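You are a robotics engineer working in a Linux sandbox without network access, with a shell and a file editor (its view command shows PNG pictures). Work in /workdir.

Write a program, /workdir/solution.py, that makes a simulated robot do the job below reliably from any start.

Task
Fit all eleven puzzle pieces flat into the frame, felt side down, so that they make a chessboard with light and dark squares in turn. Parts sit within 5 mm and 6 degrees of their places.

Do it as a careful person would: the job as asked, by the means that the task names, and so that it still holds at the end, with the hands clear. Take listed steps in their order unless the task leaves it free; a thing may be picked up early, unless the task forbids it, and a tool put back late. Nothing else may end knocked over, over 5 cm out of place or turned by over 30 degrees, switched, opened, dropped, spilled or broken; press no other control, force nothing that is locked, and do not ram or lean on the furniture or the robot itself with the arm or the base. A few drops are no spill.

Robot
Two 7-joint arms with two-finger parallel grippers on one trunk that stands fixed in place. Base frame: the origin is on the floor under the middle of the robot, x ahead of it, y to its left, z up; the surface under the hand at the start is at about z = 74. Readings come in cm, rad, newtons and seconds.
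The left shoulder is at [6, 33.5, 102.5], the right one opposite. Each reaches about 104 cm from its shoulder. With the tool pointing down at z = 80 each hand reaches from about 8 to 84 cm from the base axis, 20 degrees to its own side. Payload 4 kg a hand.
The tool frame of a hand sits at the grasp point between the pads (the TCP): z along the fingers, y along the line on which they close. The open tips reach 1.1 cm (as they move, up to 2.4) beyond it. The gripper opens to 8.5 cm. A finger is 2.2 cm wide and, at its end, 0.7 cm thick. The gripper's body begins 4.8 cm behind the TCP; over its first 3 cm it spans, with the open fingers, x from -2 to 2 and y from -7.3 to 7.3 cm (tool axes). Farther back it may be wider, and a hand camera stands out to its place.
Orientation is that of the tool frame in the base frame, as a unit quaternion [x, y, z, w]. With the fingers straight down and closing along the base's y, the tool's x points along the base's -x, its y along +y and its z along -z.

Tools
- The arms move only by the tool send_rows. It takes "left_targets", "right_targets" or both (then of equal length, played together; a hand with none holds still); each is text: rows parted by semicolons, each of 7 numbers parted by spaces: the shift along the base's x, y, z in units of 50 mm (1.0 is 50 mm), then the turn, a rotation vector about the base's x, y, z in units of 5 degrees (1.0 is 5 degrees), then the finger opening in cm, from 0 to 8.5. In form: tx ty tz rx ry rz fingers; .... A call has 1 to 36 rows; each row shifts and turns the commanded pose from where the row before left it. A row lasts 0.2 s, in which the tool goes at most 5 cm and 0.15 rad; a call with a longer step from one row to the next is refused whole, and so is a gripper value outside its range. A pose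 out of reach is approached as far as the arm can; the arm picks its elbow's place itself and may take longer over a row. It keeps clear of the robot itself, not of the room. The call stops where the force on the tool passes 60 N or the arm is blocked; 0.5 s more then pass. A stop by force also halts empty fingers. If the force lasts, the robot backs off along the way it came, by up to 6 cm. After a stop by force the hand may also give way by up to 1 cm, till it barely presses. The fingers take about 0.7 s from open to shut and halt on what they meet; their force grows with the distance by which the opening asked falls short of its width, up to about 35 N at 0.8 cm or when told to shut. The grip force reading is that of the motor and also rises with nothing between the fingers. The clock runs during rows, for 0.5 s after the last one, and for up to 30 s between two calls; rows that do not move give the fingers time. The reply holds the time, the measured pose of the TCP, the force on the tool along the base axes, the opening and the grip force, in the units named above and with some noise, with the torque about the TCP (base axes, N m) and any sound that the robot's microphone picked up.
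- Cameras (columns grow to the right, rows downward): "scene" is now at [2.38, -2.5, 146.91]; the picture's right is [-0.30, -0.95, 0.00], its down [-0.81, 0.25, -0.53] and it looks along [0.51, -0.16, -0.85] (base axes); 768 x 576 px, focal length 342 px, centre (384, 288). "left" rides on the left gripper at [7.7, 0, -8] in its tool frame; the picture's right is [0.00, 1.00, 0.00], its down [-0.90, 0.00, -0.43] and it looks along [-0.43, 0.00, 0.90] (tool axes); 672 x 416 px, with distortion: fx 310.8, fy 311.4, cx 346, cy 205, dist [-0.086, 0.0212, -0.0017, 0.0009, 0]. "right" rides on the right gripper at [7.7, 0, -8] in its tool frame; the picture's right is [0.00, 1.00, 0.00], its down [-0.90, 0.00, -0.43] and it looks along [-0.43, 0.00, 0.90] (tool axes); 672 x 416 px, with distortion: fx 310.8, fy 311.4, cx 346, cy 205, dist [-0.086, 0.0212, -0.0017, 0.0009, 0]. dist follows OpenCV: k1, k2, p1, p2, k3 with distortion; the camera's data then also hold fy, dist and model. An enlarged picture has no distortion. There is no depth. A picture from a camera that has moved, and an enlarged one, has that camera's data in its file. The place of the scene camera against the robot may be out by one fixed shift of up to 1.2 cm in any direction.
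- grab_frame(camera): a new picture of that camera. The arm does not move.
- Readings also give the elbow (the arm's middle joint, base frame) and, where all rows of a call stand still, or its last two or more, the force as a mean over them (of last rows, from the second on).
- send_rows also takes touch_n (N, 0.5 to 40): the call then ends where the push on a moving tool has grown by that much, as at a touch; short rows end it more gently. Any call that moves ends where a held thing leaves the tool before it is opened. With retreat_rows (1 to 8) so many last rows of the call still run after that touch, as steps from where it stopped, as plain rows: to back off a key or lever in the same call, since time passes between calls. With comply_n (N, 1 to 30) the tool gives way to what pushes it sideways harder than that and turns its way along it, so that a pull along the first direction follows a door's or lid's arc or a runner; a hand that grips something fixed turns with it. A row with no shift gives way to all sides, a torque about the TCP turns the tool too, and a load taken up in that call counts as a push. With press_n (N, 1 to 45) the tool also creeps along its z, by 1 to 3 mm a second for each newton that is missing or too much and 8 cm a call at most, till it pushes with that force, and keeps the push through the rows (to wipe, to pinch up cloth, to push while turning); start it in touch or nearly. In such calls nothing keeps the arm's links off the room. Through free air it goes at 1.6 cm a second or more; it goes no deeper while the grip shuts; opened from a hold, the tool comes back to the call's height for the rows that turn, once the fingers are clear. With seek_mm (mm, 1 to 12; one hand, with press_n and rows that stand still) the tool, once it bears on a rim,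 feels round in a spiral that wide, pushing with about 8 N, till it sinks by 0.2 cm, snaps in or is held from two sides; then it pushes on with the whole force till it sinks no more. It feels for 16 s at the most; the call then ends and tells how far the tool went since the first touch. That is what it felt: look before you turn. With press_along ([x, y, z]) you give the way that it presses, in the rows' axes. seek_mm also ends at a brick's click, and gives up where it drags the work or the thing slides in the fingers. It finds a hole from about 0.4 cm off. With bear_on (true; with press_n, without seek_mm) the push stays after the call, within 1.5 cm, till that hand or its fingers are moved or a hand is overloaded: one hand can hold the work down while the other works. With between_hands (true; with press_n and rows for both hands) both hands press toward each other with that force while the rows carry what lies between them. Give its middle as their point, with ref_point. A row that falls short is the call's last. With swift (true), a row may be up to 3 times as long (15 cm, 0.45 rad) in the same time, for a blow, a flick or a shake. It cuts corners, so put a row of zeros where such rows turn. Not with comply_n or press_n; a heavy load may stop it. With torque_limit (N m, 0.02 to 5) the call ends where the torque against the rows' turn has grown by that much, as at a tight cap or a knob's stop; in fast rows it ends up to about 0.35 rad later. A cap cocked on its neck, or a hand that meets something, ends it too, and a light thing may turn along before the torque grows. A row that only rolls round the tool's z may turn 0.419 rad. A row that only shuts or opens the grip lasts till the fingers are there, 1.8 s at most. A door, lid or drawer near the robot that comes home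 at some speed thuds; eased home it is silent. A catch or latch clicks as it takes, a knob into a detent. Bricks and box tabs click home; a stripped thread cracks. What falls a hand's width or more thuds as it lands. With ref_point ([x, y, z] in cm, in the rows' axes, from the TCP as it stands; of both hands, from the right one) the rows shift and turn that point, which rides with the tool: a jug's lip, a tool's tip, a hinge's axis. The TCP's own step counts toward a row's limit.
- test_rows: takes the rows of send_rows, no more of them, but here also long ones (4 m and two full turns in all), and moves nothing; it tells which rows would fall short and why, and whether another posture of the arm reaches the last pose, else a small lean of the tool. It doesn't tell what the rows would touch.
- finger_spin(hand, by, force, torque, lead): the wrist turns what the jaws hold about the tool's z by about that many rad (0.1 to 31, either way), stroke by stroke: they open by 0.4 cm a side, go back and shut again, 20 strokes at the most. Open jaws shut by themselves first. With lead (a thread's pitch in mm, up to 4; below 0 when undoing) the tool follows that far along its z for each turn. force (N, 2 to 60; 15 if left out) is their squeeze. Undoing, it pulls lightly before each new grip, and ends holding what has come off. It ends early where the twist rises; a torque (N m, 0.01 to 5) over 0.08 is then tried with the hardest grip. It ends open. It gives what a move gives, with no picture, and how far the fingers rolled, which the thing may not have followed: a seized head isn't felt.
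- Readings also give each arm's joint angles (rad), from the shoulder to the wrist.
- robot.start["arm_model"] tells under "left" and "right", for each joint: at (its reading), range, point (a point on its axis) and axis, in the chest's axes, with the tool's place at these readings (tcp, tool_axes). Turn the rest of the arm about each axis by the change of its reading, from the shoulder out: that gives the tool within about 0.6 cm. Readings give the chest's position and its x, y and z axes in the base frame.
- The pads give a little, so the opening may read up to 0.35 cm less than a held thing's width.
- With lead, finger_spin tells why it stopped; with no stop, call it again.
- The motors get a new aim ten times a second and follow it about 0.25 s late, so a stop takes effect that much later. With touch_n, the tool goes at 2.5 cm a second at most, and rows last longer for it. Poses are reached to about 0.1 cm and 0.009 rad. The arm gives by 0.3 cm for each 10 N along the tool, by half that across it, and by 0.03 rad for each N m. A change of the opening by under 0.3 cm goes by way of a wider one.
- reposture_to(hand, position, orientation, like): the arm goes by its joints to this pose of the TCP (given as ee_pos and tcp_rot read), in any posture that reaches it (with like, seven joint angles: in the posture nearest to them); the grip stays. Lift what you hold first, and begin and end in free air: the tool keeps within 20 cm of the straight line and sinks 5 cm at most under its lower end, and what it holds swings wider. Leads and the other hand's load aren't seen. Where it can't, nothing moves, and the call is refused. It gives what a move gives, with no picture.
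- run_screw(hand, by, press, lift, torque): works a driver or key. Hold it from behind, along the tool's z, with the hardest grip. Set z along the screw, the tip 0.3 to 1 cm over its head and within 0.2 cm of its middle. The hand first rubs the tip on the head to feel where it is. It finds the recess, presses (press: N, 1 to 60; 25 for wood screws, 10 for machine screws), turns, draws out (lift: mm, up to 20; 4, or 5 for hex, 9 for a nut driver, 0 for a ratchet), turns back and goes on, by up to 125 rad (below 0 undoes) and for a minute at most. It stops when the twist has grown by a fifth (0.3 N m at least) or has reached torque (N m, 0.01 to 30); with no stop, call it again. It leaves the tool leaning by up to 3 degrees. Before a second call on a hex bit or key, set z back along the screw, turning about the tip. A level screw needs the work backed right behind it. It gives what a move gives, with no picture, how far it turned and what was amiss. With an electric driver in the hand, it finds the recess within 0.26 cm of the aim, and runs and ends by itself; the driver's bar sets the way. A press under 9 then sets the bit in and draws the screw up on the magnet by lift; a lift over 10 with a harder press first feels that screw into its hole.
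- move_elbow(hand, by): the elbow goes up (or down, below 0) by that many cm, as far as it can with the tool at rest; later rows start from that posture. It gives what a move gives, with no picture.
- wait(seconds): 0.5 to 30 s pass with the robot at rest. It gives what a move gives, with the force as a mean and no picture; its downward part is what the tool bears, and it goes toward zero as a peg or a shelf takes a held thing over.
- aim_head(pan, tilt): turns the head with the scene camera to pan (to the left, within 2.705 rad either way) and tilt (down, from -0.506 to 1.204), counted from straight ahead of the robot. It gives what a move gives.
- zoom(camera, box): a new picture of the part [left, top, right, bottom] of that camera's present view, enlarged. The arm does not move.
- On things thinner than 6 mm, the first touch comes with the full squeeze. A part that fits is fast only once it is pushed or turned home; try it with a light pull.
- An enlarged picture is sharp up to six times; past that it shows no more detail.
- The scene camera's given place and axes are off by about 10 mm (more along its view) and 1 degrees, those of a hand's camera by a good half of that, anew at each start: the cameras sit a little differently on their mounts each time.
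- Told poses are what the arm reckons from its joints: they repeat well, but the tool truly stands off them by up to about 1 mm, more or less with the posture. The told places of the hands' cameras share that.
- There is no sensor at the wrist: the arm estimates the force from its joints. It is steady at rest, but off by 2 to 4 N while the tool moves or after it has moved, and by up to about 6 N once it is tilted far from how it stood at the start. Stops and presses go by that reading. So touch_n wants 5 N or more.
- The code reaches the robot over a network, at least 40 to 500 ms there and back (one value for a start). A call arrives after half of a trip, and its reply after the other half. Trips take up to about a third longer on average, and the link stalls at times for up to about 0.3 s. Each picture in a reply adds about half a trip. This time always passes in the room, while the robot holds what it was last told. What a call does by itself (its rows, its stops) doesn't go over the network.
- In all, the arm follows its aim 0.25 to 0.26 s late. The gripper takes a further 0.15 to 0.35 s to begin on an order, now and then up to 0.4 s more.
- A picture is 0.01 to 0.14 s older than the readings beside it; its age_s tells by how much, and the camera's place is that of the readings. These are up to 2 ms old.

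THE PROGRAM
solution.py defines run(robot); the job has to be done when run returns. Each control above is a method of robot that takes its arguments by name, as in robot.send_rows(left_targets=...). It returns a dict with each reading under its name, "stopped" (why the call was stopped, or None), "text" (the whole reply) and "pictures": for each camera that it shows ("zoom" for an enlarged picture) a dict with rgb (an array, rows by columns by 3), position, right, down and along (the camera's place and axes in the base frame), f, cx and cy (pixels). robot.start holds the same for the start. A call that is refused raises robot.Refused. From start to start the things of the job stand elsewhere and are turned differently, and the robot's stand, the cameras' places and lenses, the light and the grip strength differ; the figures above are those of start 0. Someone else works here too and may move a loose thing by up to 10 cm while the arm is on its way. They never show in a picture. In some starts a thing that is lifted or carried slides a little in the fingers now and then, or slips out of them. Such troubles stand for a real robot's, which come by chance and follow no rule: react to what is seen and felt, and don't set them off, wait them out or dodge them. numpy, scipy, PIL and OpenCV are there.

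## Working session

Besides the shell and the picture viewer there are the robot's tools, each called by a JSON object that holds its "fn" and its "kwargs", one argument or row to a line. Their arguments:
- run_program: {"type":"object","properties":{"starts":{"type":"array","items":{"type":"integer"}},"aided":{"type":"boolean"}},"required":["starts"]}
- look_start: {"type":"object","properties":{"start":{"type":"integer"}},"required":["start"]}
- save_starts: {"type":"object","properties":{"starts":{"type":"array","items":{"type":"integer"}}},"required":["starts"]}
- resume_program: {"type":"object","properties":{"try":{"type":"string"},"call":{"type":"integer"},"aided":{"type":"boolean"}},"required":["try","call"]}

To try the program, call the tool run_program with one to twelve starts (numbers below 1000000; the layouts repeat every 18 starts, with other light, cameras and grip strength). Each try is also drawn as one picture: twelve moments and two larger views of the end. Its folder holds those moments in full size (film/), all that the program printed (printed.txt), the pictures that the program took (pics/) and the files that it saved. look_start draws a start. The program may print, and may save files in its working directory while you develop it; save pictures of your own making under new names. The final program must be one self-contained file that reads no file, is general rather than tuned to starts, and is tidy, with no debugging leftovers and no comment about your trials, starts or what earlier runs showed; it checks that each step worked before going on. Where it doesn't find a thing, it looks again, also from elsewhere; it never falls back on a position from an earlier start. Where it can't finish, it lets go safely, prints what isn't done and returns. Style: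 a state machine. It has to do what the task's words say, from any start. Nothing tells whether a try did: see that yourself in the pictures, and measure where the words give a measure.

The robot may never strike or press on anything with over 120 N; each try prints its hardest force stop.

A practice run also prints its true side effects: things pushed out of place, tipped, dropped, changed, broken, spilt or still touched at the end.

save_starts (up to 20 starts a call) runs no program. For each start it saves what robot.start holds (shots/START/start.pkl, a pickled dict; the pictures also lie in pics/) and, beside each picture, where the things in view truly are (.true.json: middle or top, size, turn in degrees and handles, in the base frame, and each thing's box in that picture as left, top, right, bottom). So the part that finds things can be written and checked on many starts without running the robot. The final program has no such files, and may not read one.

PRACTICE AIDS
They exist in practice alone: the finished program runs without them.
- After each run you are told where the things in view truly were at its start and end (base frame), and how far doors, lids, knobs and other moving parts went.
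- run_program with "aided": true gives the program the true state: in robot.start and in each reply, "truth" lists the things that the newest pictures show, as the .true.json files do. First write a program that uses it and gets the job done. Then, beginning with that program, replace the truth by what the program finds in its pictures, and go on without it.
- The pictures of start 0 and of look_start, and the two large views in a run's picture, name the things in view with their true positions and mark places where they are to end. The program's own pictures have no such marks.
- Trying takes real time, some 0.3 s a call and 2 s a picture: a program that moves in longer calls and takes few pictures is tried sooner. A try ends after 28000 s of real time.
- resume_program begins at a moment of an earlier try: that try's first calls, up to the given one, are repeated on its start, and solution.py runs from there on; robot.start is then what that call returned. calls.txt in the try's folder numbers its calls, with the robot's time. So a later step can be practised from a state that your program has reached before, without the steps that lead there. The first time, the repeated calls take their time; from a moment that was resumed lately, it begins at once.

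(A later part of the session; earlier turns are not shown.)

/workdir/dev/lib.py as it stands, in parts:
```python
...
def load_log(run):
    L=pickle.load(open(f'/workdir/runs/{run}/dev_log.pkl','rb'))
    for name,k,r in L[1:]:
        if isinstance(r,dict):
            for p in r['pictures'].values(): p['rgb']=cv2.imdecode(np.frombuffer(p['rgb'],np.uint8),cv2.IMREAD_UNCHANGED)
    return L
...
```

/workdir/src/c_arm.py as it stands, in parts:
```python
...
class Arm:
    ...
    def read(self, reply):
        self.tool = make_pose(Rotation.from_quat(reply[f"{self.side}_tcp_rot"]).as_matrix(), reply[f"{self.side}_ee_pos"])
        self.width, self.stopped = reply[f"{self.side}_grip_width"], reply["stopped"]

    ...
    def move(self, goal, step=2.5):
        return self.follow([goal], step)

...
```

{"fn": "run_program", "kwargs": {
  "starts": [0,6,2,9]
}}

```text
start 0: the program ran to its end; ended at 567 s after 381 calls; force stops 0; side effects: none; picture: runs/007_start0/film.png
truly, at the start (base frame, cm): puzzle frame middle [48.7, -12.0, 74.8], turned -90.0 degrees; puzzle piece middle [32.5, -1.5, 74.9], turned 86.0 degrees; puzzle piece middle [57.8, -40.7, 74.9], turned 13.0 degrees; puzzle piece middle [71.8, -16.3, 74.9], turned 116.0 degrees; puzzle piece middle [69.1, 5.9, 74.9], turned -149.0 degrees; puzzle piece middle [31.3, -35.9, 74.9], turned -59.0 degrees; puzzle piece middle [42.4, 18.3, 74.9], turned -68.0 degrees; puzzle piece middle [57.4, 25.7, 74.9], turned 13.0 degrees; puzzle piece middle [42.7, -50.9, 74.9], turned 146.0 degrees; puzzle piece middle [32.2, 8.3, 74.9], turned -91.0 degrees; puzzle piece middle [32.0, -21.9, 74.9], turned -127.0 degrees; puzzle piece middle [41.3, 7.4, 74.9], turned -63.0 degrees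; trackball ball middle [44.3, -39.1, 76.5], turned 152.0 degrees; small dish middle [44.3, -39.1, 75.1], turned -116.0 degrees
truly, at the end (base frame, cm): puzzle frame middle [48.7, -12.0, 74.8], turned -90.0 degrees; puzzle piece middle [44.6, -5.9, 75.7], turned -90.0 degrees; puzzle piece middle [43.6, -8.9, 75.7], turned -90.0 degrees; puzzle piece middle [42.6, -13.9, 75.7], turned -90.0 degrees; puzzle piece middle [44.7, -18.0, 75.7], turned -90.0 degrees; puzzle piece middle [46.7, -16.0, 75.7], turned -90.0 degrees; puzzle piece middle [47.6, -11.9, 75.7], turned -90.0 degrees; puzzle piece middle [49.5, -6.9, 75.7], turned -90.0 degrees; puzzle piece middle [51.7, -17.1, 75.7], turned -90.0 degrees; puzzle piece middle [53.6, -7.0, 75.7], turned -90.0 degrees; puzzle piece middle [53.7, -11.0, 75.7], turned -88.0 degrees; puzzle piece middle [54.7, -16.0, 75.7], turned -90.0 degrees; trackball ball middle [44.3, -39.1, 76.5], turned 152.0 degrees; small dish middle [44.3, -39.1, 75.1], turned -116.0 degrees; new gear middle [44.7, -66.0, 76.0], turned -90.0 degrees; gear cover middle [34.7, -70.0, 75.3], turned -90.0 degrees
Piece L./DL/LD/D. is in place, 1 of 11.
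Piece LDL/DL./L.. is in place, 2 of 11.
Piece LDLD/DL.. is in place, 3 of 11.
Piece .DL/DLD/..L is in place, 4 of 11.
Piece LD/DL/L./D. is in place, 5 of 11.
Piece .D/DL/.D/.L is in place, 6 of 11.
Piece .D./DLD/.DL is in place, 7 of 11.
Piece .DL/.LD/LD. is in place, 8 of 11.
Piece .D./DL./LDL is in place, 9 of 11.
Piece .L.L/LDLD is in place, 10 of 11.
Piece LD/DL/.D is in place, 11 of 11.
All eleven pieces lie in the frame.

start 6: the program ran to its end; ended at 620 s after 417 calls; force stops 0; side effects: none; picture: runs/007_start6/film.png
truly, at the start (base frame, cm): puzzle frame middle [77.7, -5.5, 74.8], turned -101.0 degrees; puzzle piece middle [59.4, -11.1, 74.9], turned -149.0 degrees; puzzle piece middle [56.3, -22.4, 74.9], turned -33.0 degrees; puzzle piece middle [63.4, -41.2, 74.9], turned 9.0 degrees; puzzle piece middle [79.3, 22.0, 74.9], turned 106.0 degrees; puzzle piece middle [71.9, -26.0, 74.9], turned 103.0 degrees; puzzle piece middle [51.1, 9.4, 74.9], turned 97.0 degrees; puzzle piece middle [57.5, 29.2, 74.9], turned -81.0 degrees; puzzle piece middle [54.3, -1.2, 74.9], turned 14.0 degrees; puzzle piece middle [67.3, 34.3, 74.9], turned -41.0 degrees; puzzle piece middle [55.1, 18.0, 74.9], turned 4.0 degrees; puzzle piece middle [64.2, 12.2, 74.9], turned -60.0 degrees; trackball ball middle [76.0, -41.1, 76.5], turned -157.0 degrees
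truly, at the end (base frame, cm): puzzle frame middle [77.7, -5.5, 74.8], turned -101.0 degrees; puzzle piece middle [71.1, -8.4, 75.7], turned -11.0 degrees; puzzle piece middle [73.8, -9.9, 75.7], turned -10.0 degrees; puzzle piece middle [78.5, -11.8, 75.7], turned -10.0 degrees; puzzle piece middle [82.9, -10.6, 75.7], turned -11.0 degrees; puzzle piece middle [81.3, -8.3, 75.7], turned -12.0 degrees; puzzle piece middle [77.5, -6.6, 75.7], turned -10.0 degrees; puzzle piece middle [72.9, -3.7, 75.7], turned -11.0 degrees; puzzle piece middle [83.3, -3.6, 75.7], turned -11.0 degrees; puzzle piece middle [73.7, 0.3, 75.7], turned -11.0 degrees; puzzle piece middle [77.8, -0.5, 75.7], turned -11.0 degrees; puzzle piece middle [82.9, -0.4, 75.7], turned -11.0 degrees; gear cover middle [54.7, -60.0, 75.3], turned -90.0 degrees; new gear middle [64.7, -56.0, 76.0], turned -90.0 degrees; output gear middle [64.7, -64.0, 76.9], turned -90.0 degrees; gear holder middle [64.7, -60.0, 75.0], turned -90.0 degrees
Piece L./DL/LD/D. is in place, 1 of 11.
Piece .DL/.LD/LD. is in place, 2 of 11.
Piece .D/DL/.D/.L slipped out of the fingers.
Piece .D/DL/.D/.L is in place, 3 of 11.
Piece .L.L/LDLD is in place, 4 of 11.
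Piece .DL/DLD/..L is in place, 5 of 11.
Piece LD/DL/L./D. is in place, 6 of 11.
Piece LDLD/DL.. is in place, 7 of 11.
Piece LDL/DL./L.. is in place, 8 of 11.
Piece .D./DL./LDL slipped out of the fingers.
Piece .D./DL./LDL is in place, 9 of 11.
Piece .D./DLD/.DL is in place, 10 of 11.
Piece LD/DL/.D is in place, 11 of 11.
All eleven pieces lie in the frame.

start 2: the program ran to its end; ended at 728 s after 510 calls; force stops 0; side effects: none; picture: runs/007_start2/film.png
truly, at the start (base frame, cm): puzzle frame middle [68.6, 0.2, 74.8], turned 166.0 degrees; puzzle piece middle [46.9, -28.0, 74.9], turned 173.0 degrees; puzzle piece middle [34.4, -47.8, 74.9], turned 17.0 degrees; puzzle piece middle [46.8, -18.1, 74.9], turned -36.0 degrees; puzzle piece middle [43.4, 0.4, 74.9], turned -88.0 degrees; puzzle piece middle [44.9, -55.9, 74.9], turned -111.0 degrees; puzzle piece middle [69.6, 20.8, 74.9], turned 115.0 degrees; puzzle piece middle [33.0, -2.5, 74.9], turned 10.0 degrees; puzzle piece middle [34.4, -32.2, 74.9], turned -46.0 degrees; puzzle piece middle [43.1, 20.0, 74.9], turned -70.0 degrees; puzzle piece middle [36.7, -13.3, 74.9], turned -41.0 degrees; puzzle piece middle [29.7, 21.2, 74.9], turned 91.0 degrees
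truly, at the end (base frame, cm): puzzle frame middle [68.6, 0.2, 74.8], turned 166.0 degrees; puzzle piece middle [75.5, 2.6, 75.7], turned 166.0 degrees; puzzle piece middle [72.8, 4.4, 75.7], turned 166.0 degrees; puzzle piece middle [68.1, 6.5, 75.7], turned 166.0 degrees; puzzle piece middle [63.7, 5.4, 75.7], turned 166.0 degrees; puzzle piece middle [65.1, 3.0, 75.7], turned 166.0 degrees; puzzle piece middle [68.9, 1.1, 75.7], turned 166.0 degrees; puzzle piece middle [73.2, -2.0, 75.7], turned 166.0 degrees; puzzle piece middle [63.0, -1.6, 75.7], turned 166.0 degrees; puzzle piece middle [72.2, -5.9, 75.7], turned 165.0 degrees; puzzle piece middle [68.3, -4.9, 75.7], turned 167.0 degrees; puzzle piece middle [63.3, -4.7, 75.7], turned 166.0 degrees; new gear middle [44.7, -66.0, 76.0], turned -90.0 degrees; trackball ball middle [61.8, -48.8, 76.5], turned -153.0 degrees; gear cover middle [34.7, -70.0, 75.3], turned -90.0 degrees; gear holder middle [44.7, -70.0, 75.0], turned -90.0 degrees
Piece L./DL/LD/D. is in place, 1 of 11.
Piece .DL/.LD/LD. is in place, 2 of 11.
Piece LDLD/DL.. is in place, 3 of 11.
Piece .DL/DLD/..L is in place, 4 of 11.
Piece .D./DL./LDL is in place, 5 of 11.
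Piece .D/DL/.D/.L slipped out of the fingers.
Piece .D/DL/.D/.L is in place, 6 of 11.
Piece .L.L/LDLD is in place, 7 of 11.
Piece LDL/DL./L.. slipped out of the fingers.
Piece LDL/DL./L.. is in place, 8 of 11.
Piece LD/DL/.D is in place, 9 of 11.
Piece LD/DL/L./D. is in place, 10 of 11.
Piece .D./DLD/.DL is in place, 11 of 11.
All eleven pieces lie in the frame.

start 9: the program ran to its end; ended at 596 s after 406 calls; force stops 0; side effects: none; picture: runs/007_start9/film.png
truly, at the start (base frame, cm): puzzle frame middle [73.1, 7.2, 74.8], turned -7.0 degrees; puzzle piece middle [82.6, -10.0, 74.9], turned 102.0 degrees; puzzle piece middle [67.3, -33.4, 74.9], turned -91.0 degrees; puzzle piece middle [45.1, -25.7, 74.9], turned -90.0 degrees; puzzle piece middle [67.4, 22.8, 74.9], turned 104.0 degrees; puzzle piece middle [47.2, -10.6, 74.9], turned -131.0 degrees; puzzle piece middle [50.8, -1.9, 74.9], turned 99.0 degrees; puzzle piece middle [48.5, 37.3, 74.9], turned 129.0 degrees; puzzle piece middle [71.2, -12.0, 74.9], turned -137.0 degrees; puzzle piece middle [56.2, 14.8, 74.9], turned -160.0 degrees; puzzle piece middle [53.6, 25.5, 74.9], turned -119.0 degrees; puzzle piece middle [69.8, 38.1, 74.9], turned 79.0 degrees
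truly, at the end (base frame, cm): puzzle frame middle [73.1, 7.2, 74.8], turned -7.0 degrees; puzzle piece middle [79.6, 10.4, 75.7], turned 173.0 degrees; puzzle piece middle [76.6, 11.8, 75.7], turned 173.0 degrees; puzzle piece middle [71.8, 13.4, 75.7], turned 173.0 degrees; puzzle piece middle [67.6, 11.8, 75.7], turned 173.0 degrees; puzzle piece middle [69.3, 9.7, 75.7], turned 174.0 degrees; puzzle piece middle [73.2, 8.2, 75.7], turned 173.0 degrees; puzzle piece middle [77.8, 5.6, 75.7], turned 173.0 degrees; puzzle piece middle [67.7, 4.7, 75.7], turned 173.0 degrees; puzzle piece middle [77.4, 1.5, 75.7], turned 172.0 degrees; puzzle piece middle [73.4, 2.2, 75.7], turned 173.0 degrees; puzzle piece middle [68.3, 1.7, 75.7], turned 173.0 degrees; gear cover middle [49.7, -55.0, 75.3], turned -90.0 degrees; new gear middle [59.7, -51.0, 76.0], turned -90.0 degrees; output gear middle [59.7, -59.0, 76.9], turned -90.0 degrees; gear holder middle [59.7, -55.0, 75.0], turned -90.0 degrees
Piece L./DL/LD/D. is in place, 1 of 11.
Piece LDLD/DL.. is in place, 2 of 11.
Piece .DL/DLD/..L is in place, 3 of 11.
Piece LD/DL/L./D. is in place, 4 of 11.
Piece .D/DL/.D/.L is in place, 5 of 11.
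Piece .L.L/LDLD is in place, 6 of 11.
Piece LD/DL/.D is in place, 7 of 11.
Piece .DL/.LD/LD. is in place, 8 of 11.
Piece .D./DL./LDL is in place, 9 of 11.
Piece LDL/DL./L.. is in place, 10 of 11.
Piece .D./DLD/.DL is in place, 11 of 11.
All eleven pieces lie in the frame.
```

View /workdir/runs/007_start2/film.png

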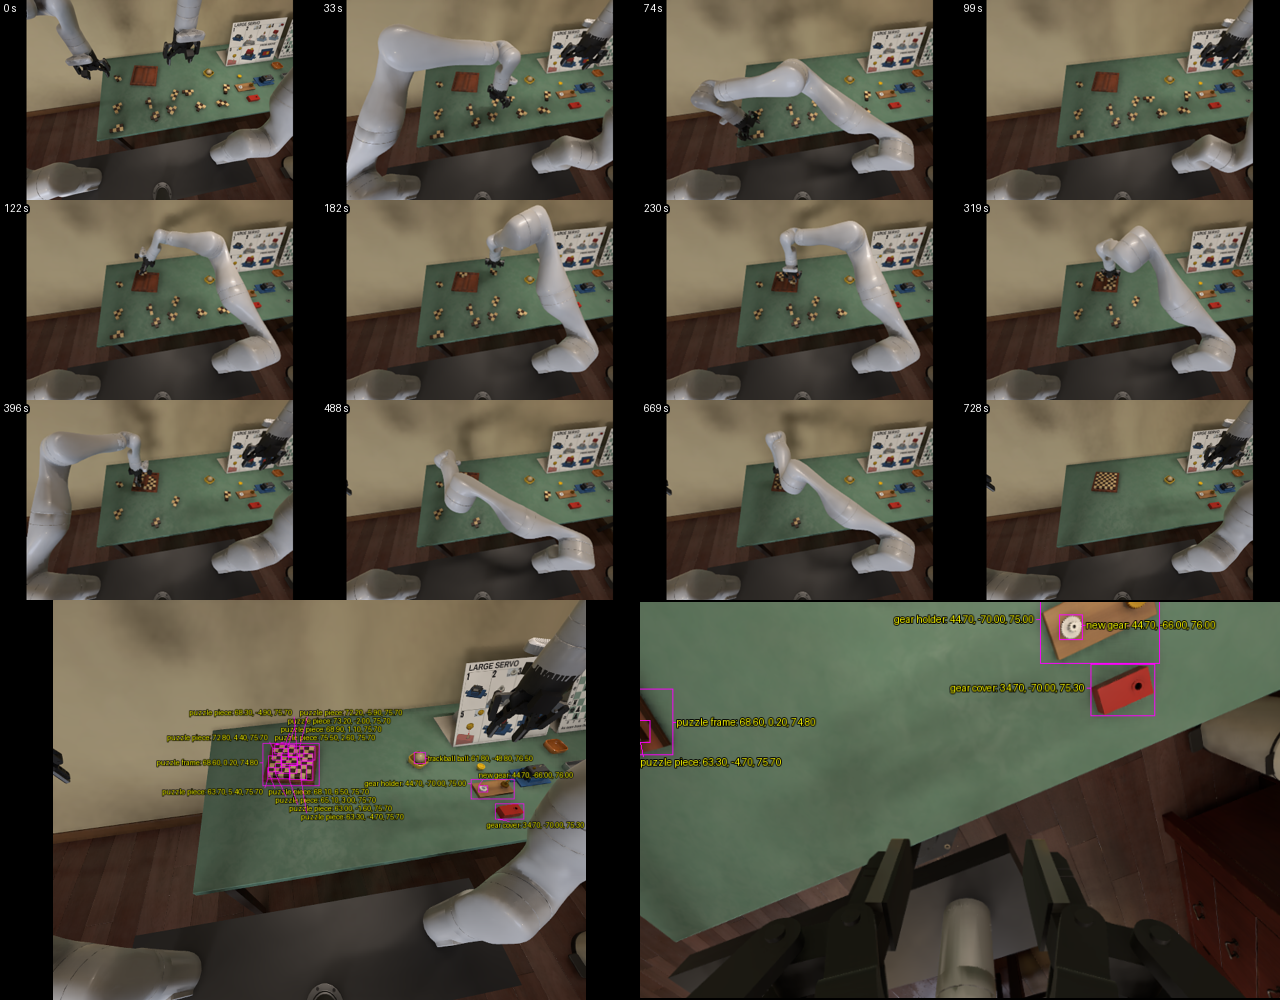

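```bash
cd /workdir && cp solution.py dev/sol_007.py; for s in 0 6 2 9; do echo == $s; grep -E '^[A-Z_]+->' runs/007_start$s/dev_log.txt | awk '{print $1}' | sort | uniq -c | awk '{printf "%s:%s ",$2,$1}'; echo; grep -E '!!|   #' runs/007_start$s/dev_log.txt | cut -c1-200; tail -1 runs/007_start$s/dev_log.txt | cut -c1-250; done
```

```text
== 0
ALIGN->INSERT:11 APPROACH->GRASP:11 CALIBRATE->CALIBRATE:1 CALIBRATE->FIND_FRAME:1 CARRY->ALIGN:11 FIND_FRAME->SURVEY:1 GRASP->CARRY:11 INSERT->RELEASE:11 INSPECT->DONE:1 PLAN->APPROACH:11 PLAN->INSPECT:1 RELEASE->VERIFY:11 START->SURVEY:1 SURVEY->CALIBRATE:1 SURVEY->PLAN:1 VERIFY->PLAN:11 
   # 29 send_rows z78.19 F [-0.2, 1.2, 0.2] g 0.0 stopped in row 21 (left hand): the force on the tool changed by as much as was asked; the commanded pose now l []
   # 51 send_rows z78.19 F [1.9, 0.8, 0.6] g 0.0 stopped in row 20 (right hand): the force on the tool changed by as much as was asked; the commanded pose now  []
   # 296 send_rows z77.62 F [2.3, -3.5, 0.3] g 3.92 stopped in row 6 (right hand): the force on the tool changed by as much as was asked; the commanded pose now l []
INSPECT->DONE calls 377-379 t563 r642 0:-0.09,-0.11,+0.1 8:-0.04,-0.08,+0.2 10:-0.01,+0.04,+0.5 7:+0.05,+0.03,+0.4 4:-0.08,-0.01,+0.4 3:-0.03,+0.02,+0.2 6:-0.08,-0.16,+0.1 1:-0.11,-0.09,+0.1 9:+0.02,-0.03,+2.0 2:-0.11,-0.05,+0.2 5:-0.14,-0.10,+0.1 
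== 6
ALIGN->INSERT:11 ALIGN->SLIPPED:1 APPROACH->GRASP:14 CALIBRATE->CALIBRATE:1 CALIBRATE->FIND_FRAME:1 CARRY->ALIGN:12 CARRY->SET_DOWN:1 CARRY->SLIPPED:1 FIND_FRAME->SURVEY:1 GRASP->CARRY:14 INSERT->RELEASE:11 INSPECT->DONE:1 PLAN->APPROACH:14 PLAN->INSPECT:1 RELEASE->VERIFY:11 SEARCH->PLAN:2 SET_DOWN->PLAN:1 SLIPPED->SEARCH:2 START->SURVEY:1 SURVEY->CALIBRATE:1 SURVEY->PLAN:1 VERIFY->PLAN:11 
   # 26 send_rows z78.26 F [-2.8, 1.8, 3.2] g 0.0 stopped in row 18 (left hand): the force on the tool changed by as much as was asked; the commanded pose now l []
   # 48 send_rows z78.20 F [-1.2, 0.7, 1.7] g 0.0 stopped in row 21 (right hand): the force on the tool changed by as much as was asked; the commanded pose now  []
   # 156 send_rows z80.66 F [-0.7, -1.9, -2.0] g 0.5 stopped in row 1 (right hand): the held thing left the tool; the commanded pose is now the measured one []
   # 334 send_rows z80.66 F [-0.1, -2.4, -1.9] g 4.64 stopped in row 12 (right hand): the held thing left the tool; the commanded pose is now the measured one []
INSPECT->DONE calls 413-415 t615 r711 0:-0.05,-0.07,+0.3 1:-0.10,-0.08,+0.3 3:-0.02,+0.01,-0.1 2:-0.09,-0.01,+0.3 7:+0.07,-0.02,+0.2 4:+0.00,-0.00,-1.3 10:+0.05,-0.02,-0.1 8:-0.03,-0.01,-0.4 9:+0.08,-0.01,+0.0 6:-0.08,-0.05,-0.4 5:-0.03,-0.06,+1.0 
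== 2
ALIGN->CARRY:1 ALIGN->INSERT:21 APPROACH->GRASP:14 CALIBRATE->CALIBRATE:1 CALIBRATE->FIND_FRAME:1 CARRY->ALIGN:12 CARRY->SET_DOWN:1 CARRY->SLIPPED:1 FIND_FRAME->SURVEY:1 GRASP->CARRY:13 GRASP->SLIPPED:1 INSERT->ALIGN:10 INSERT->RELEASE:11 INSPECT->DONE:1 PLAN->APPROACH:14 PLAN->INSPECT:1 RELEASE->VERIFY:11 SEARCH->PLAN:2 SET_DOWN->PLAN:1 SLIPPED->SEARCH:2 START->SURVEY:1 SURVEY->CALIBRATE:1 SURVEY->PLAN:1 VERIFY->PLAN:11 
   # 29 send_rows z78.16 F [0.2, 0.2, 3.1] g 0.0 stopped in row 21 (left hand): the force on the tool changed by as much as was asked; the commanded pose now l []
   # 51 send_rows z78.14 F [0.1, -0.1, 2.6] g 0.0 stopped in row 20 (right hand): the force on the tool changed by as much as was asked; the commanded pose now  []
   # 240 send_rows z80.79 F [0.5, 0.8, 0.8] g 2.6 stopped in row 9 (left hand): the held thing left the tool; the commanded pose is now the measured one []
   # 266 send_rows z79.82 F [0.5, 0.0, 1.8] g 3.96 stopped in row 8 (left hand): the force on the tool changed by as much as was asked; the commanded pose now li []
   # 273 send_rows z79.67 F [0.1, -1.3, 1.3] g 3.92 stopped in row 10 (left hand): the force on the tool changed by as much as was asked; the commanded pose now l []
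   # 291 send_rows z79.48 F [0.5, -0.5, 1.8] g 3.92 stopped in row 12 (left hand): the force on the tool changed by as much as was asked; the commanded pose now l []
   # 351 send_rows z80.61 F [-1.7, -0.2, 0.3] g 4.63 stopped in row 1 (right hand): the held thing left the tool; the commanded pose is now the measured one []
   # 397 send_rows z79.32 F [0.9, -0.3, 2.4] g 3.96 stopped in row 7 (left hand): the force on the tool changed by as much as was asked; the commanded pose now li []
   # 408 send_rows z79.23 F [0.9, 1.3, 2.6] g 3.96 stopped in row 15 (left hand): the force on the tool changed by as much as was asked; the commanded pose now l []
INSPECT->DONE calls 506-508 t723 r919 0:-0.05,+0.04,-0.0 1:+0.02,-0.05,-0.4 10:+0.07,+0.04,+0.1 7:+0.10,+0.11,+0.2 9:+0.11,+0.01,+0.6 3:+0.02,+0.05,+0.4 2:+0.04,-0.04,-0.1 8:+0.11,-0.01,-1.0 5:+0.01,+0.00,+0.0 4:+0.08,+0.08,+0.1 6:+0.02,+0.04,-0.8 
== 9
ALIGN->INSERT:11 APPROACH->GRASP:13 CALIBRATE->CALIBRATE:1 CALIBRATE->FIND_FRAME:1 CARRY->ALIGN:11 CARRY->SET_DOWN:2 FIND_FRAME->SURVEY:1 GRASP->CARRY:13 INSERT->RELEASE:11 INSPECT->DONE:1 PLAN->APPROACH:13 PLAN->INSPECT:1 RELEASE->VERIFY:11 SET_DOWN->PLAN:2 START->SURVEY:1 SURVEY->CALIBRATE:1 SURVEY->PLAN:1 VERIFY->PLAN:11 
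   # 28 send_rows z78.16 F [-0.6, -0.2, 2.4] g 0.0 stopped in row 20 (left hand): the force on the tool changed by as much as was asked; the commanded pose now l []
   # 50 send_rows z78.18 F [0.8, 1.0, 1.6] g 0.0 stopped in row 19 (right hand): the force on the tool changed by as much as was asked; the commanded pose now  []
   # 83 send_rows z76.93 F [1.1, -1.7, 2.6] g 3.96 stopped in row 12 (right hand): the force on the tool changed by as much as was asked; the commanded pose now  []
   # 372 send_rows z76.59 F [-0.3, -0.8, 1.2] g 5.92 stopped in row 13 (left hand): the force on the tool changed by as much as was asked; the commanded pose now l []
INSPECT->DONE calls 402-404 t591 r688 0:-0.04,-0.03,+0.0 10:+0.04,+0.06,+0.2 7:+0.06,+0.12,+0.3 4:+0.04,+0.03,+1.0 3:+0.04,+0.11,+0.8 2:+0.07,-0.00,+0.3 5:+0.07,-0.05,+0.3 1:+0.12,-0.05,+0.5 9:+0.08,-0.07,+0.1 8:+0.06,+0.03,-0.4 6:+0.08,-0.04,-0.1 
```

```bash
cd /workdir && awk '/# 240 /{f=1} f' runs/007_start2/dev_log.txt | grep -v 'settle' | cut -c1-210 | sed 's/the force on the tool changed.*//; s/ board (.*//' | head -130
```

```text
   # 240 send_rows z80.79 F [0.5, 0.8, 0.8] g 2.6 stopped in row 9 (left hand): the held thing left the tool; the commanded pose is now the measured one []
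CARRY->SLIPPED calls 239-240 t359 r453  q [ 0.41  0.87 -0.31  1.36  0.29  0.96  0.06] model [57.65  0.94 -0.26]
SLIPPED->SEARCH calls 241-241 t361 r455 
   file 3 [+15.53 +8.10 +92.1d z-1.04 s1.3] False
SEARCH->PLAN calls 242-244 t364 r460 (46.89 1.22 75.51 y-101.4 s1.3) 
PLAN->APPROACH calls 245-244 t364 r460 piece 3 left w3.9 lean0 depth0.78 drop0.00 spot False at (46.89 1.22 75.51 y-101.4 s1.3)
APPROACH->GRASP calls 245-248 t369 r465 (46.87 1.28 75.71 y-101.3 s0.3)  q [ 0.59  0.77 -0.08  1.5   0.05  0.88 -0.49] model [54.46  0.89  0.44]
GRASP->CARRY calls 249-255 t380 r474 width 3.96
CARRY->ALIGN calls 256-257 t384 r478  q [ 0.28  1.07 -0.46  0.96  0.42  1.2   1.13] model [65.31  1.16 -1.35]
   both 258 [-0.11 -0.01 +0.4d z+2.68 s0.6] inhand [-0.12  0.01 -0.    0.01 -0.09  0.49]
   best alone [-0.12 -0.3   0.05] gap -0.201
   both 262 [-0.04 -0.30 -0.1d z+2.23 s0.2] inhand [-0.09  0.02 -0.02  0.23 -0.02  0.44]
   best alone [-0.12 -0.3   0.07] gap -0.201
ALIGN->INSERT calls 258-265 t392 r489 
   # 266 send_rows z79.82 F [0.5, 0.0, 1.8] g 3.96 stopped in row 8 (left hand): 
   both 267 [-0.15 -0.23 -0.1d z+1.76 s0.2] inhand [-0.12  0.03 -0.01  0.07 -0.03  0.44]
INSERT->ALIGN calls 266-268 t396 r495 
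   both 269 [-0.07 -0.27 -0.1d z+2.65 s0.1] inhand [-0.1   0.05 -0.01 -0.02 -0.01  0.45]
   best alone [-0.12 -0.3   0.03] gap -0.200
ALIGN->INSERT calls 269-272 t400 r500 
   # 273 send_rows z79.67 F [0.1, -1.3, 1.3] g 3.92 stopped in row 10 (left hand): 
   both 274 [-0.17 -0.21 -0.6d z+1.75 s3.4] inhand [-0.14  0.22  0.16  2.92  0.04  0.11]
INSERT->ALIGN calls 273-275 t404 r506 
   both 276 [-0.12 -0.25 -0.5d z+2.85 s2.8] inhand [-0.14  0.2   0.16  2.95  0.04  0.17]
   best alone [-0.12 -0.3  -0.  ] gap -0.197
ALIGN->INSERT calls 276-279 t408 r511 
   both 281 [-0.07 -0.53 +0.9d z+0.48 s3.5] inhand [-0.12  0.    0.02 -0.46 -1.07  0.79]
INSERT->ALIGN calls 280-282 t414 r519 
   both 283 [+0.09 -0.51 +0.7d z+2.13 s3.1] inhand [-0.13 -0.01  0.01 -0.4  -1.03  0.78]
   best alone [-0.13 -0.27  0.17] gap -0.173
   both 287 [-0.14 -0.31 +0.2d z+2.18 s0.5] inhand [-0.07 -0.    0.01 -0.35 -1.01  0.8 ]
   best alone [-0.13 -0.27  0.18] gap -0.166
ALIGN->INSERT calls 283-290 t422 r531 
   # 291 send_rows z79.48 F [0.5, -0.5, 1.8] g 3.92 stopped in row 12 (left hand): 
   both 292 [-0.20 -0.29 +0.0d z+1.51 s6.1] inhand [-0.15  0.09  0.13  5.69 -1.25  0.34]
INSERT->ALIGN calls 291-293 t427 r536 
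   both 294 [-0.19 -0.28 -0.0d z+2.84 s6.2] inhand [-0.11  0.09  0.13  5.68 -1.27  0.37]
   best alone [-0.12 -0.25  0.02] gap -0.151
   both 298 [-0.04 -0.22 +0.1d z+2.12 s0.1] inhand [-0.13  0.07  0.13  5.66 -1.3   0.46]
   best alone [-0.12 -0.25 -0.03] gap -0.149
ALIGN->INSERT calls 294-300 t434 r544 
   both 302 [-0.01 -0.29 +0.3d z+0.47 s0.4] inhand [-0.14  0.08  0.13  5.71 -1.28  0.48]
INSERT->ALIGN calls 301-303 t440 r551 
   both 304 [+0.00 -0.65 +0.2d z+2.33 s0.5] inhand [-0.13  0.1   0.13  5.72 -1.26  0.45]
   best alone [-0.13 -0.23  0.26] gap -0.127
   both 306 [-0.20 -0.10 +0.3d z+2.14 s0.1] inhand [-0.16  0.1   0.13  5.67 -1.25  0.5 ]
   best alone [-0.13 -0.19  0.25] gap -0.094
ALIGN->INSERT calls 304-306 t441 r554 
   both 308 [-0.21 -0.09 +0.3d z+0.20 s0.2] inhand [-0.14  0.09  0.13  5.65 -1.27  0.48]
   best all [ 0.04 -0.13  0.19] gap -0.026
INSERT->RELEASE calls 307-310 t449 r562 
RELEASE->VERIFY calls 311-312 t452 r565 
   file 3 [-0.06 -0.13 -0.5d z+0.07 s1.2] True
VERIFY->PLAN calls 313-313 t452 r566 0:+0.12,-0.19,+0.9 1:+0.13,-0.17,+1.1 10:+0.09,-0.23,+0.4 7:+0.06,-0.24,+0.5 9:+0.03,-0.29,+0.8 3:-0.06,-0.13,-0.5 
PLAN->APPROACH calls 314-313 t452 r567 piece 2 right w3.9 lean25 depth0.78 drop0.00 spot False at (46.81 -18.21 75.75 y-36.3 s0.0)
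APPROACH->GRASP calls 314-319 t464 r575 (46.72 -18.14 75.75 y-36.4 s0.0)  q [ 0.11  0.78 -0.04  1.58 -0.3   1.12  2.53] model [52.3   1.12  2.55]
GRASP->CARRY calls 320-326 t475 r581 width 3.92
CARRY->ALIGN calls 327-328 t480 r588  q [ 1.06  1.23  1.02  0.97 -0.72  0.98 -0.59] model [66.04  0.93 -1.18]
   both 329 [-0.05 -0.05 +0.1d z+2.42 s1.7] inhand [0.08 0.02 0.01 0.02 0.21 0.21]
   best alone [-0.05 -0.03 -0.17] gap 0.016
ALIGN->INSERT calls 329-332 t484 r594 
   both 334 [-0.03 -0.01 -0.3d z+0.34 s0.9] inhand [ 0.09  0.07 -0.01 -0.03  0.38  0.09]
   best all [-0.05 -0.06 -0.24] gap -0.001
INSERT->RELEASE calls 333-336 t492 r606 
RELEASE->VERIFY calls 337-338 t495 r609 
   file 2 [-0.00 -0.02 -0.5d z-0.07 s1.1] True
VERIFY->PLAN calls 339-339 t495 r610 0:-0.01,-0.04,+0.4 1:-0.02,+0.01,+0.1 10:+0.08,-0.06,-0.0 7:+0.06,-0.24,+0.5 9:+0.00,-0.09,+0.2 3:-0.07,+0.04,-0.3 2:-0.00,-0.02,-0.5 
PLAN->APPROACH calls 340-339 t495 r610 piece 8 right w5.9 lean18 depth0.78 drop0.00 spot False at (43.10 19.94 75.75 y-70.5 s0.0)
APPROACH->GRASP calls 340-343 t500 r615 (43.07 19.97 75.75 y-70.4 s0.0)  q [ 0.96  0.94  0.23  1.2  -0.58  0.95  1.4 ] model [61.46  0.9   1.26]
GRASP->SLIPPED calls 344-350 t511 r625 width 4.63
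   # 351 send_rows z80.61 F [-1.7, -0.2, 0.3] g 4.63 stopped in row 1 (right hand): the held thing left the tool; the commanded pose is now the measured one []
SLIPPED->SEARCH calls 351-351 t512 r625 
   file 8 [+37.42 -16.05 +113.2d z-0.80 s0.0] False
SEARCH->PLAN calls 352-354 t513 r628 (39.79 18.54 75.75 y-80.6 s0.0) 
PLAN->APPROACH calls 355-354 t513 r628 piece 8 right w5.9 lean18 depth0.78 drop0.00 spot False at (39.79 18.54 75.75 y-80.6 s0.0)
APPROACH->GRASP calls 355-358 t516 r632 (39.83 18.53 75.75 y-80.5 s0.0)  q [ 1.02  0.85  0.23  1.4  -0.6   0.79  1.26] model [57.24  0.74  1.08]
GRASP->CARRY calls 359-365 t527 r642 width 5.92
CARRY->ALIGN calls 366-367 t531 r650  q [ 0.79  1.18  0.93  0.96 -0.76  1.03 -0.32] model [65.98  0.92 -0.83]
   both 368 [-0.05 +0.02 +0.4d z+2.65 s0.4] inhand [ 0.06  0.03 -0.05 -0.25  0.42  0.06]
   best alone [-0.05 -0.08  0.9 ] gap 0.000
ALIGN->INSERT calls 368-370 t534 r656 
   both 372 [-0.07 -0.10 +0.9d z+0.07 s0.2] inhand [ 0.06  0.03 -0.02 -0.16  0.3   0.07]
   best all [-0.06 -0.01  0.31] gap -0.061
INSERT->RELEASE calls 371-374 t541 r668 
RELEASE->VERIFY calls 375-376 t544 r672 
   file 8 [+0.05 +0.03 +0.6d z+0.03 s0.3] True
VERIFY->PLAN calls 377-377 t544 r673 0:-0.16,-0.02,+0.4 1:-0.02,+0.01,+0.1 10:+0.08,-0.03,-0.1 7:+0.06,-0.24,+0.5 9:-0.01,-0.05,+0.4 3:-0.07,+0.04,-0.3 2:-0.00,-0.02,-0.5 8:+0.05,+0.03,+0.6 
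PLAN->APPROACH calls 378-377 t544 r673 piece 5 left w3.9 lean0 depth1.35 drop0.00 spot False at (69.53 20.59 75.75 y114.7 s0.0)
APPROACH->GRASP calls 378-383 t553 r685 (69.64 20.69 75.75 y114.9 s0.0)  q [ 0.21  1.01  0.04  0.97 -0.03  1.16 -0.61] model [65.29  1.16  0.64]
GRASP->CARRY calls 384-390 t564 r697 width 3.96
CARRY->ALIGN calls 391-392 t568 r703  q [ 0.53  1.23  0.23  0.53 -0.22  1.4  -1.74] model [71.26  1.4   1.81]
   both 393 [+0.06 +0.02 -0.3d z+2.75 s0.3] inhand [-0.13  0.11  0.01 -0.05 -0.24 -0.2 ]
   best alone [ 0.09 -0.01  0.08] gap 0.053
ALIGN->INSERT calls 393-396 t572 r712 
   # 397 send_rows z79.32 F [0.9, -0.3, 2.4] g 3.96 stopped in row 7 (left hand): 
   both 398 [+0.10 +0.07 +0.2d z+1.89 s0.1] inhand [-0.17  0.1   0.01 -0.1  -0.21 -0.26]
INSERT->ALIGN calls 397-399 t576 r721 
   both 400 [+0.10 +0.87 -0.7d z+1.88 s7.1] inhand [-0.16  0.91 -0.8   6.93 -1.29 -1.08]
   best alone [ 0.08 -0.    0.13] gap 0.050
   both 404 [+0.14 +0.10 -0.0d z+2.15 s0.4] inhand [-0.16  0.88 -0.81  6.79 -1.5  -1.  ]
   best alone [ 0.07 -0.    0.08] gap 0.050
ALIGN->INSERT calls 400-407 t584 r737 
   # 408 send_rows z79.23 F [0.9, 1.3, 2.6] g 3.96 stopped in row 15 (left hand): 
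   both 409 [+0.06 +0.11 +0.0d z+0.92 s0.5] inhand [-0.19  0.89 -0.82  6.47 -1.55 -0.9 ]
INSERT->ALIGN calls 408-410 t589 r747 
   both 411 [+0.14 -0.03 -0.0d z+2.58 s0.2] inhand [-0.18  0.94 -0.78  6.92 -1.48 -0.97]
   best alone [0.04 0.   0.05] gap 0.073
ALIGN->INSERT calls 411-414 t593 r755 
   both 416 [+0.04 +0.07 -0.0d z+0.87 s0.5] inhand [-0.16  0.91 -0.81  6.5  -1.54 -0.95]
INSERT->ALIGN calls 415-417 t599 r767 
   both 418 [+0.15 -0.03 -0.0d z+2.04 s0.6] inhand [-0.16  0.88 -0.81  6.81 -1.5  -0.97]
   best alone [0.08 0.   0.15] gap 0.079
ALIGN->INSERT calls 418-421 t603 r775 
   both 423 [-0.13 +0.03 +0.0d z+0.89 s0.3] inhand [-0.17  0.89 -0.81  6.61 -1.51 -0.89]
INSERT->ALIGN calls 422-424 t609 r786 
   both 425 [+0.04 -0.09 +0.1d z+1.99 s0.2] inhand [-0.17  0.88 -0.81  6.74 -1.47 -0.89]
   best alone [ 0.18 -0.01  0.4 ] gap 0.079
   both 428 [+0.21 -0.10 +0.6d z+2.17 s0.3] inhand [-0.17  0.87 -0.81  6.8  -1.46 -0.96]
   best alone [ 0.18 -0.01  0.39] gap 0.080
ALIGN->INSERT calls 425-431 t616 r798 
   both 433 [+0.14 -0.50 +1.0d z+1.68 s6.1] inhand [-0.17  0.22 -0.07  0.96 -1.21 -0.71]
INSERT->ALIGN calls 432-434 t621 r809 
   both 435 [+0.29 -0.76 +0.8d z+2.72 s6.1] inhand [-0.14  0.22 -0.08  0.92 -1.25 -0.78]
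   best alone [ 0.2  -0.01  0.37] gap 0.086
   both 439 [+0.16 +0.04 +0.4d z+2.16 s0.1] inhand [-0.13  0.15 -0.1   0.86 -1.17 -0.83]
   best alone [ 0.2  -0.01  0.37] gap 0.085
ALIGN->INSERT calls 435-442 t629 r823 
   both 444 [+0.10 +0.13 -0.0d z+0.08 s0.4] inhand [-0.15  0.2  -0.08  1.07 -1.16 -0.71]
   best all [0.03 0.01 0.8 ] gap -0.090
INSERT->RELEASE calls 443-446 t636 r834 
```

```bash
cd /workdir && awk '/# 240 /{exit} 1' runs/007_start2/dev_log.txt | grep -E 'both|VERIFY->|PLAN->|best|CALIB' | cut -c1-200; cat > dev/replay.py <<'E'
"""Replay a logged run through the code that made it (or the present code), calling hooks on each fit."""
import sys
exec(open('/workdir/dev/lib.py').read())
class Diverged(Exception): pass
class Mock:
    class Refused(Exception): pass
    def __init__(s,L,upto): s.L=L; s.n=0; s.start=L[0][2]; s.upto=upto
    def __getattr__(s,name):
        def call(**k):
            s.n+=1
            if s.n>s.upto or s.n>=len(s.L): raise Diverged('end')
            if s.L[s.n][0]!=name: raise Diverged(f'{s.n}: {name} vs {s.L[s.n][0]}')
            if isinstance(s.L[s.n][2],str): raise s.Refused(s.L[s.n][2])
            return s.L[s.n][2]
        return call
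def harvest(run,source):
    """Run the old source on the log; keep the arguments of every see_board / see_held call."""
    import copy
    g={}; exec(open(source).read().split('# ===== development')[0],g)
    L=load_log(run); m=Mock(L,10**6); out=[]
    sb=g['World'].see_board; sh=g['Job'].see_held
    def see_board(w,view,solids=()):
        rec=dict(kind='board',n=m.n,frame=w.frame,seated=dict(w.seated),loose=dict(w.loose),table=w.table,solids=list(solids),mount=job.arm.mount)
        rec['result']=sb(w,view,solids); rec['after']=dict(w.seated); out.append(rec); return rec['result']
    def see_held(j,view):
        rec=dict(kind='held',n=m.n,index=j.index,tool=j.arm.tool,held=j.held,gripped=j.gripped,grip=tuple(j.move.grip),mount=j.arm.mount)
        r=sh(j,view); rec['result']=j.held if r else None; out.append(rec); return r
    g['World'].see_board=see_board; g['Job'].see_held=see_held
    job=g['Job'](m)
    try: job.run()
    except Diverged as e: print('diverged',e)
    pickle.dump(out,open(f'/workdir/runs/{run}/harvest.pkl','wb')); print(run,len(out),m.n,len(L))
if __name__=='__main__':
    for run in sys.argv[2:]: harvest(run,sys.argv[1])
E
python dev/replay.py dev/sol_007.py 007_start2 007_start0 007_start6 007_start9 | grep -v Piece
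```

```text
SURVEY->CALIBRATE calls 3-10 t26 r41 frame (70.21 -0.34 74.00 y-12.9 s0.0) missing []
CALIBRATE->CALIBRATE calls 11-30 t56 r69 table 73.960 [-0.25 -0.68  1.74 -0.18 -0.16 -0.11] [0. 0. 0. 0. 0. 0.]
CALIBRATE->FIND_FRAME calls 31-52 t90 r108 table 73.950 [-0.25 -0.68  1.74 -0.18 -0.16 -0.11] [ 0.09  0.16  0.08  0.35 -0.13 -0.09]
PLAN->APPROACH calls 66-65 t99 r127 piece 0 right w3.9 lean31 depth0.78 drop0.00 spot False at (46.94 -28.24 75.75 y173.4 s0.0)
   both 79 [+0.12 -0.06 +0.6d z+2.65 s0.1] inhand [ 0.03 -0.06 -0.03 -0.25 -0.09  0.14] board (68.62 0.12 73.93 y166.2 s0.1)
   best alone [ 0.12  0.12 -0.02] gap 0.215
   both 83 [+0.10 +0.15 +0.2d z+2.18 s0.0] inhand [ 0.02 -0.02 -0.04 -0.26 -0.08  0.13] board (68.62 0.08 73.92 y166.1 s0.2)
   best alone [ 0.12  0.12 -0.02] gap 0.215
   both 88 [+0.19 +0.12 -0.3d z+0.23 s0.3] inhand [ 0.06  0.   -0.01 -0.11 -0.14  0.17] board (68.59 0.07 73.93 y166.1 s0.2)
   best all [0. 0. 0.] gap 0.100
VERIFY->PLAN calls 93-93 t141 r180 0:-0.03,-0.06,-0.1 
PLAN->APPROACH calls 94-93 t141 r180 piece 1 right w5.9 lean-18 depth0.78 drop0.22 spot False at (34.45 -48.13 75.75 y17.0 s0.0)
   both 104 False inhand [ 0.  0. -0.  0.  0.  0.] board (68.59 0.07 73.93 y166.1 s0.2)
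PLAN->APPROACH calls 114-113 t175 r228 piece 1 right w5.9 lean25 depth0.78 drop0.00 spot False at (75.51 -23.52 75.75 y159.9 s0.0)
   both 127 [+0.04 +0.05 -0.1d z+2.65 s0.6] inhand [-0.05  0.03  0.04 -0.13  0.01  0.05] board (68.65 0.11 73.92 y166.1 s0.4)
   best alone [0.14 0.03 1.02] gap 0.057
   both 132 [+0.16 +0.04 +1.2d z+0.19 s0.3] inhand [-0.05  0.01  0.04 -0.14  0.1   0.02] board (68.64 0.12 73.91 y166.1 s0.3)
   best all [-0.   -0.01  0.09] gap 0.082
VERIFY->PLAN calls 137-137 t210 r273 0:-0.03,-0.02,-0.1 1:-0.01,-0.02,+0.2 
PLAN->APPROACH calls 138-137 t210 r273 piece 10 right w3.9 lean0 depth0.78 drop0.00 spot False at (29.71 21.14 75.75 y91.3 s0.0)
   both 151 [+0.09 -0.04 +0.2d z+2.73 s0.4] inhand [ 0.06  0.02 -0.02  0.01 -0.16  0.25] board (68.64 0.02 73.87 y166.1 s0.3)
   best alone [-0.12 -0.12  0.02] gap 0.215
   both 155 [+0.02 -0.11 +0.1d z+2.14 s0.6] inhand [ 0.06  0.01 -0.03  0.01 -0.18  0.21] board (68.67 0.03 73.87 y166.1 s0.2)
   best alone [-0.12 -0.12  0.02] gap 0.215
   both 160 [-0.21 -0.17 +0.3d z+0.17 s0.4] inhand [ 0.05  0.02 -0.02 -0.   -0.17  0.19] board (68.69 -0.00 73.85 y165.9 s0.1)
   best all [0. 0. 0.] gap 0.090
VERIFY->PLAN calls 165-165 t249 r323 0:-0.03,-0.02,-0.1 1:-0.01,-0.02,+0.2 10:+0.02,-0.03,+0.0 
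PLAN->APPROACH calls 166-165 t249 r323 piece 7 right w5.9 lean-18 depth0.78 drop0.00 spot False at (34.46 -32.41 75.75 y-45.7 s0.0)
   both 179 [+0.20 +0.12 -0.1d z+2.69 s1.0] inhand [ 0.01  0.13  0.03  0.01  0.08 -0.13] board (68.70 0.09 73.97 y166.1 s0.7)
   best alone [-0.05 -0.07 -1.04] gap 0.080
   both 183 [-0.06 +0.27 -0.8d z+2.24 s0.6] inhand [ 0.07  0.1   0.02 -0.01  0.   -0.12] board (68.75 0.46 73.88 y166.0 s1.2)
   best alone [-0.06  0.   -0.94] gap 0.099
   both 187 [-0.06 -0.05 -0.7d z+2.04 s0.3] inhand [ 0.04  0.1   0.03 -0.06  0.08  0.08] board (68.74 0.42 73.90 y166.0 s1.1)
   best alone [-0.06  0.   -0.89] gap 0.103
   both 192 [-0.11 +0.14 -1.1d z+0.16 s0.2] inhand [ 0.02  0.1   0.01  0.05  0.14 -0.05] board (68.79 0.55 73.89 y166.0 s1.0)
   best all [0. 0. 0.] gap 0.026
VERIFY->PLAN calls 197-197 t293 r378 0:-0.18,+0.16,-0.2 1:-0.01,-0.02,+0.2 10:-0.07,+0.29,-0.3 7:-0.02,-0.18,+0.3 
PLAN->APPROACH calls 198-197 t293 r379 piece 9 right w5.9 lean18 depth0.78 drop0.00 spot False at (36.71 -13.45 75.75 y-40.7 s0.0)
   both 211 [+0.10 -0.14 -0.1d z+2.57 s0.5] inhand [ 0.07  0.03 -0.04  0.03 -0.19 -0.26] board (68.68 0.12 73.97 y166.0 s0.4)
   best alone [-0.2  -0.15  0.29] gap 0.212
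   both 215 [-0.14 -0.20 +0.2d z+2.10 s0.3] inhand [ 0.03  0.05 -0.04  0.02 -0.25 -0.23] board (68.68 0.10 73.98 y166.1 s0.3)
   best alone [-0.2  -0.14  0.15] gap 0.213
   both 220 [-0.27 -0.17 +0.2d z+0.22 s0.5] inhand [ 0.04  0.07 -0.04  0.01 -0.28 -0.22] board (68.67 0.08 73.97 y166.0 s0.3)
   best all [-0.05 -0.01  0.22] gap -0.172
VERIFY->PLAN calls 225-225 t337 r433 0:-0.03,+0.01,+0.4 1:-0.00,+0.01,+0.5 10:-0.02,+0.02,+0.5 7:+0.02,-0.51,+0.4 9:-0.04,-0.02,+0.6 
PLAN->APPROACH calls 226-225 t337 r433 piece 3 left w3.9 lean0 depth0.78 drop0.00 spot False at (43.48 0.30 75.75 y-88.5 s0.0)
diverged 140: send_rows vs zoom
007_start2 15 140 511
All eleven pieces lie in the frame.
007_start0 74 381 382
All eleven pieces lie in the frame.
007_start6 77 417 418
All eleven pieces lie in the frame.
007_start9 74 406 407
```

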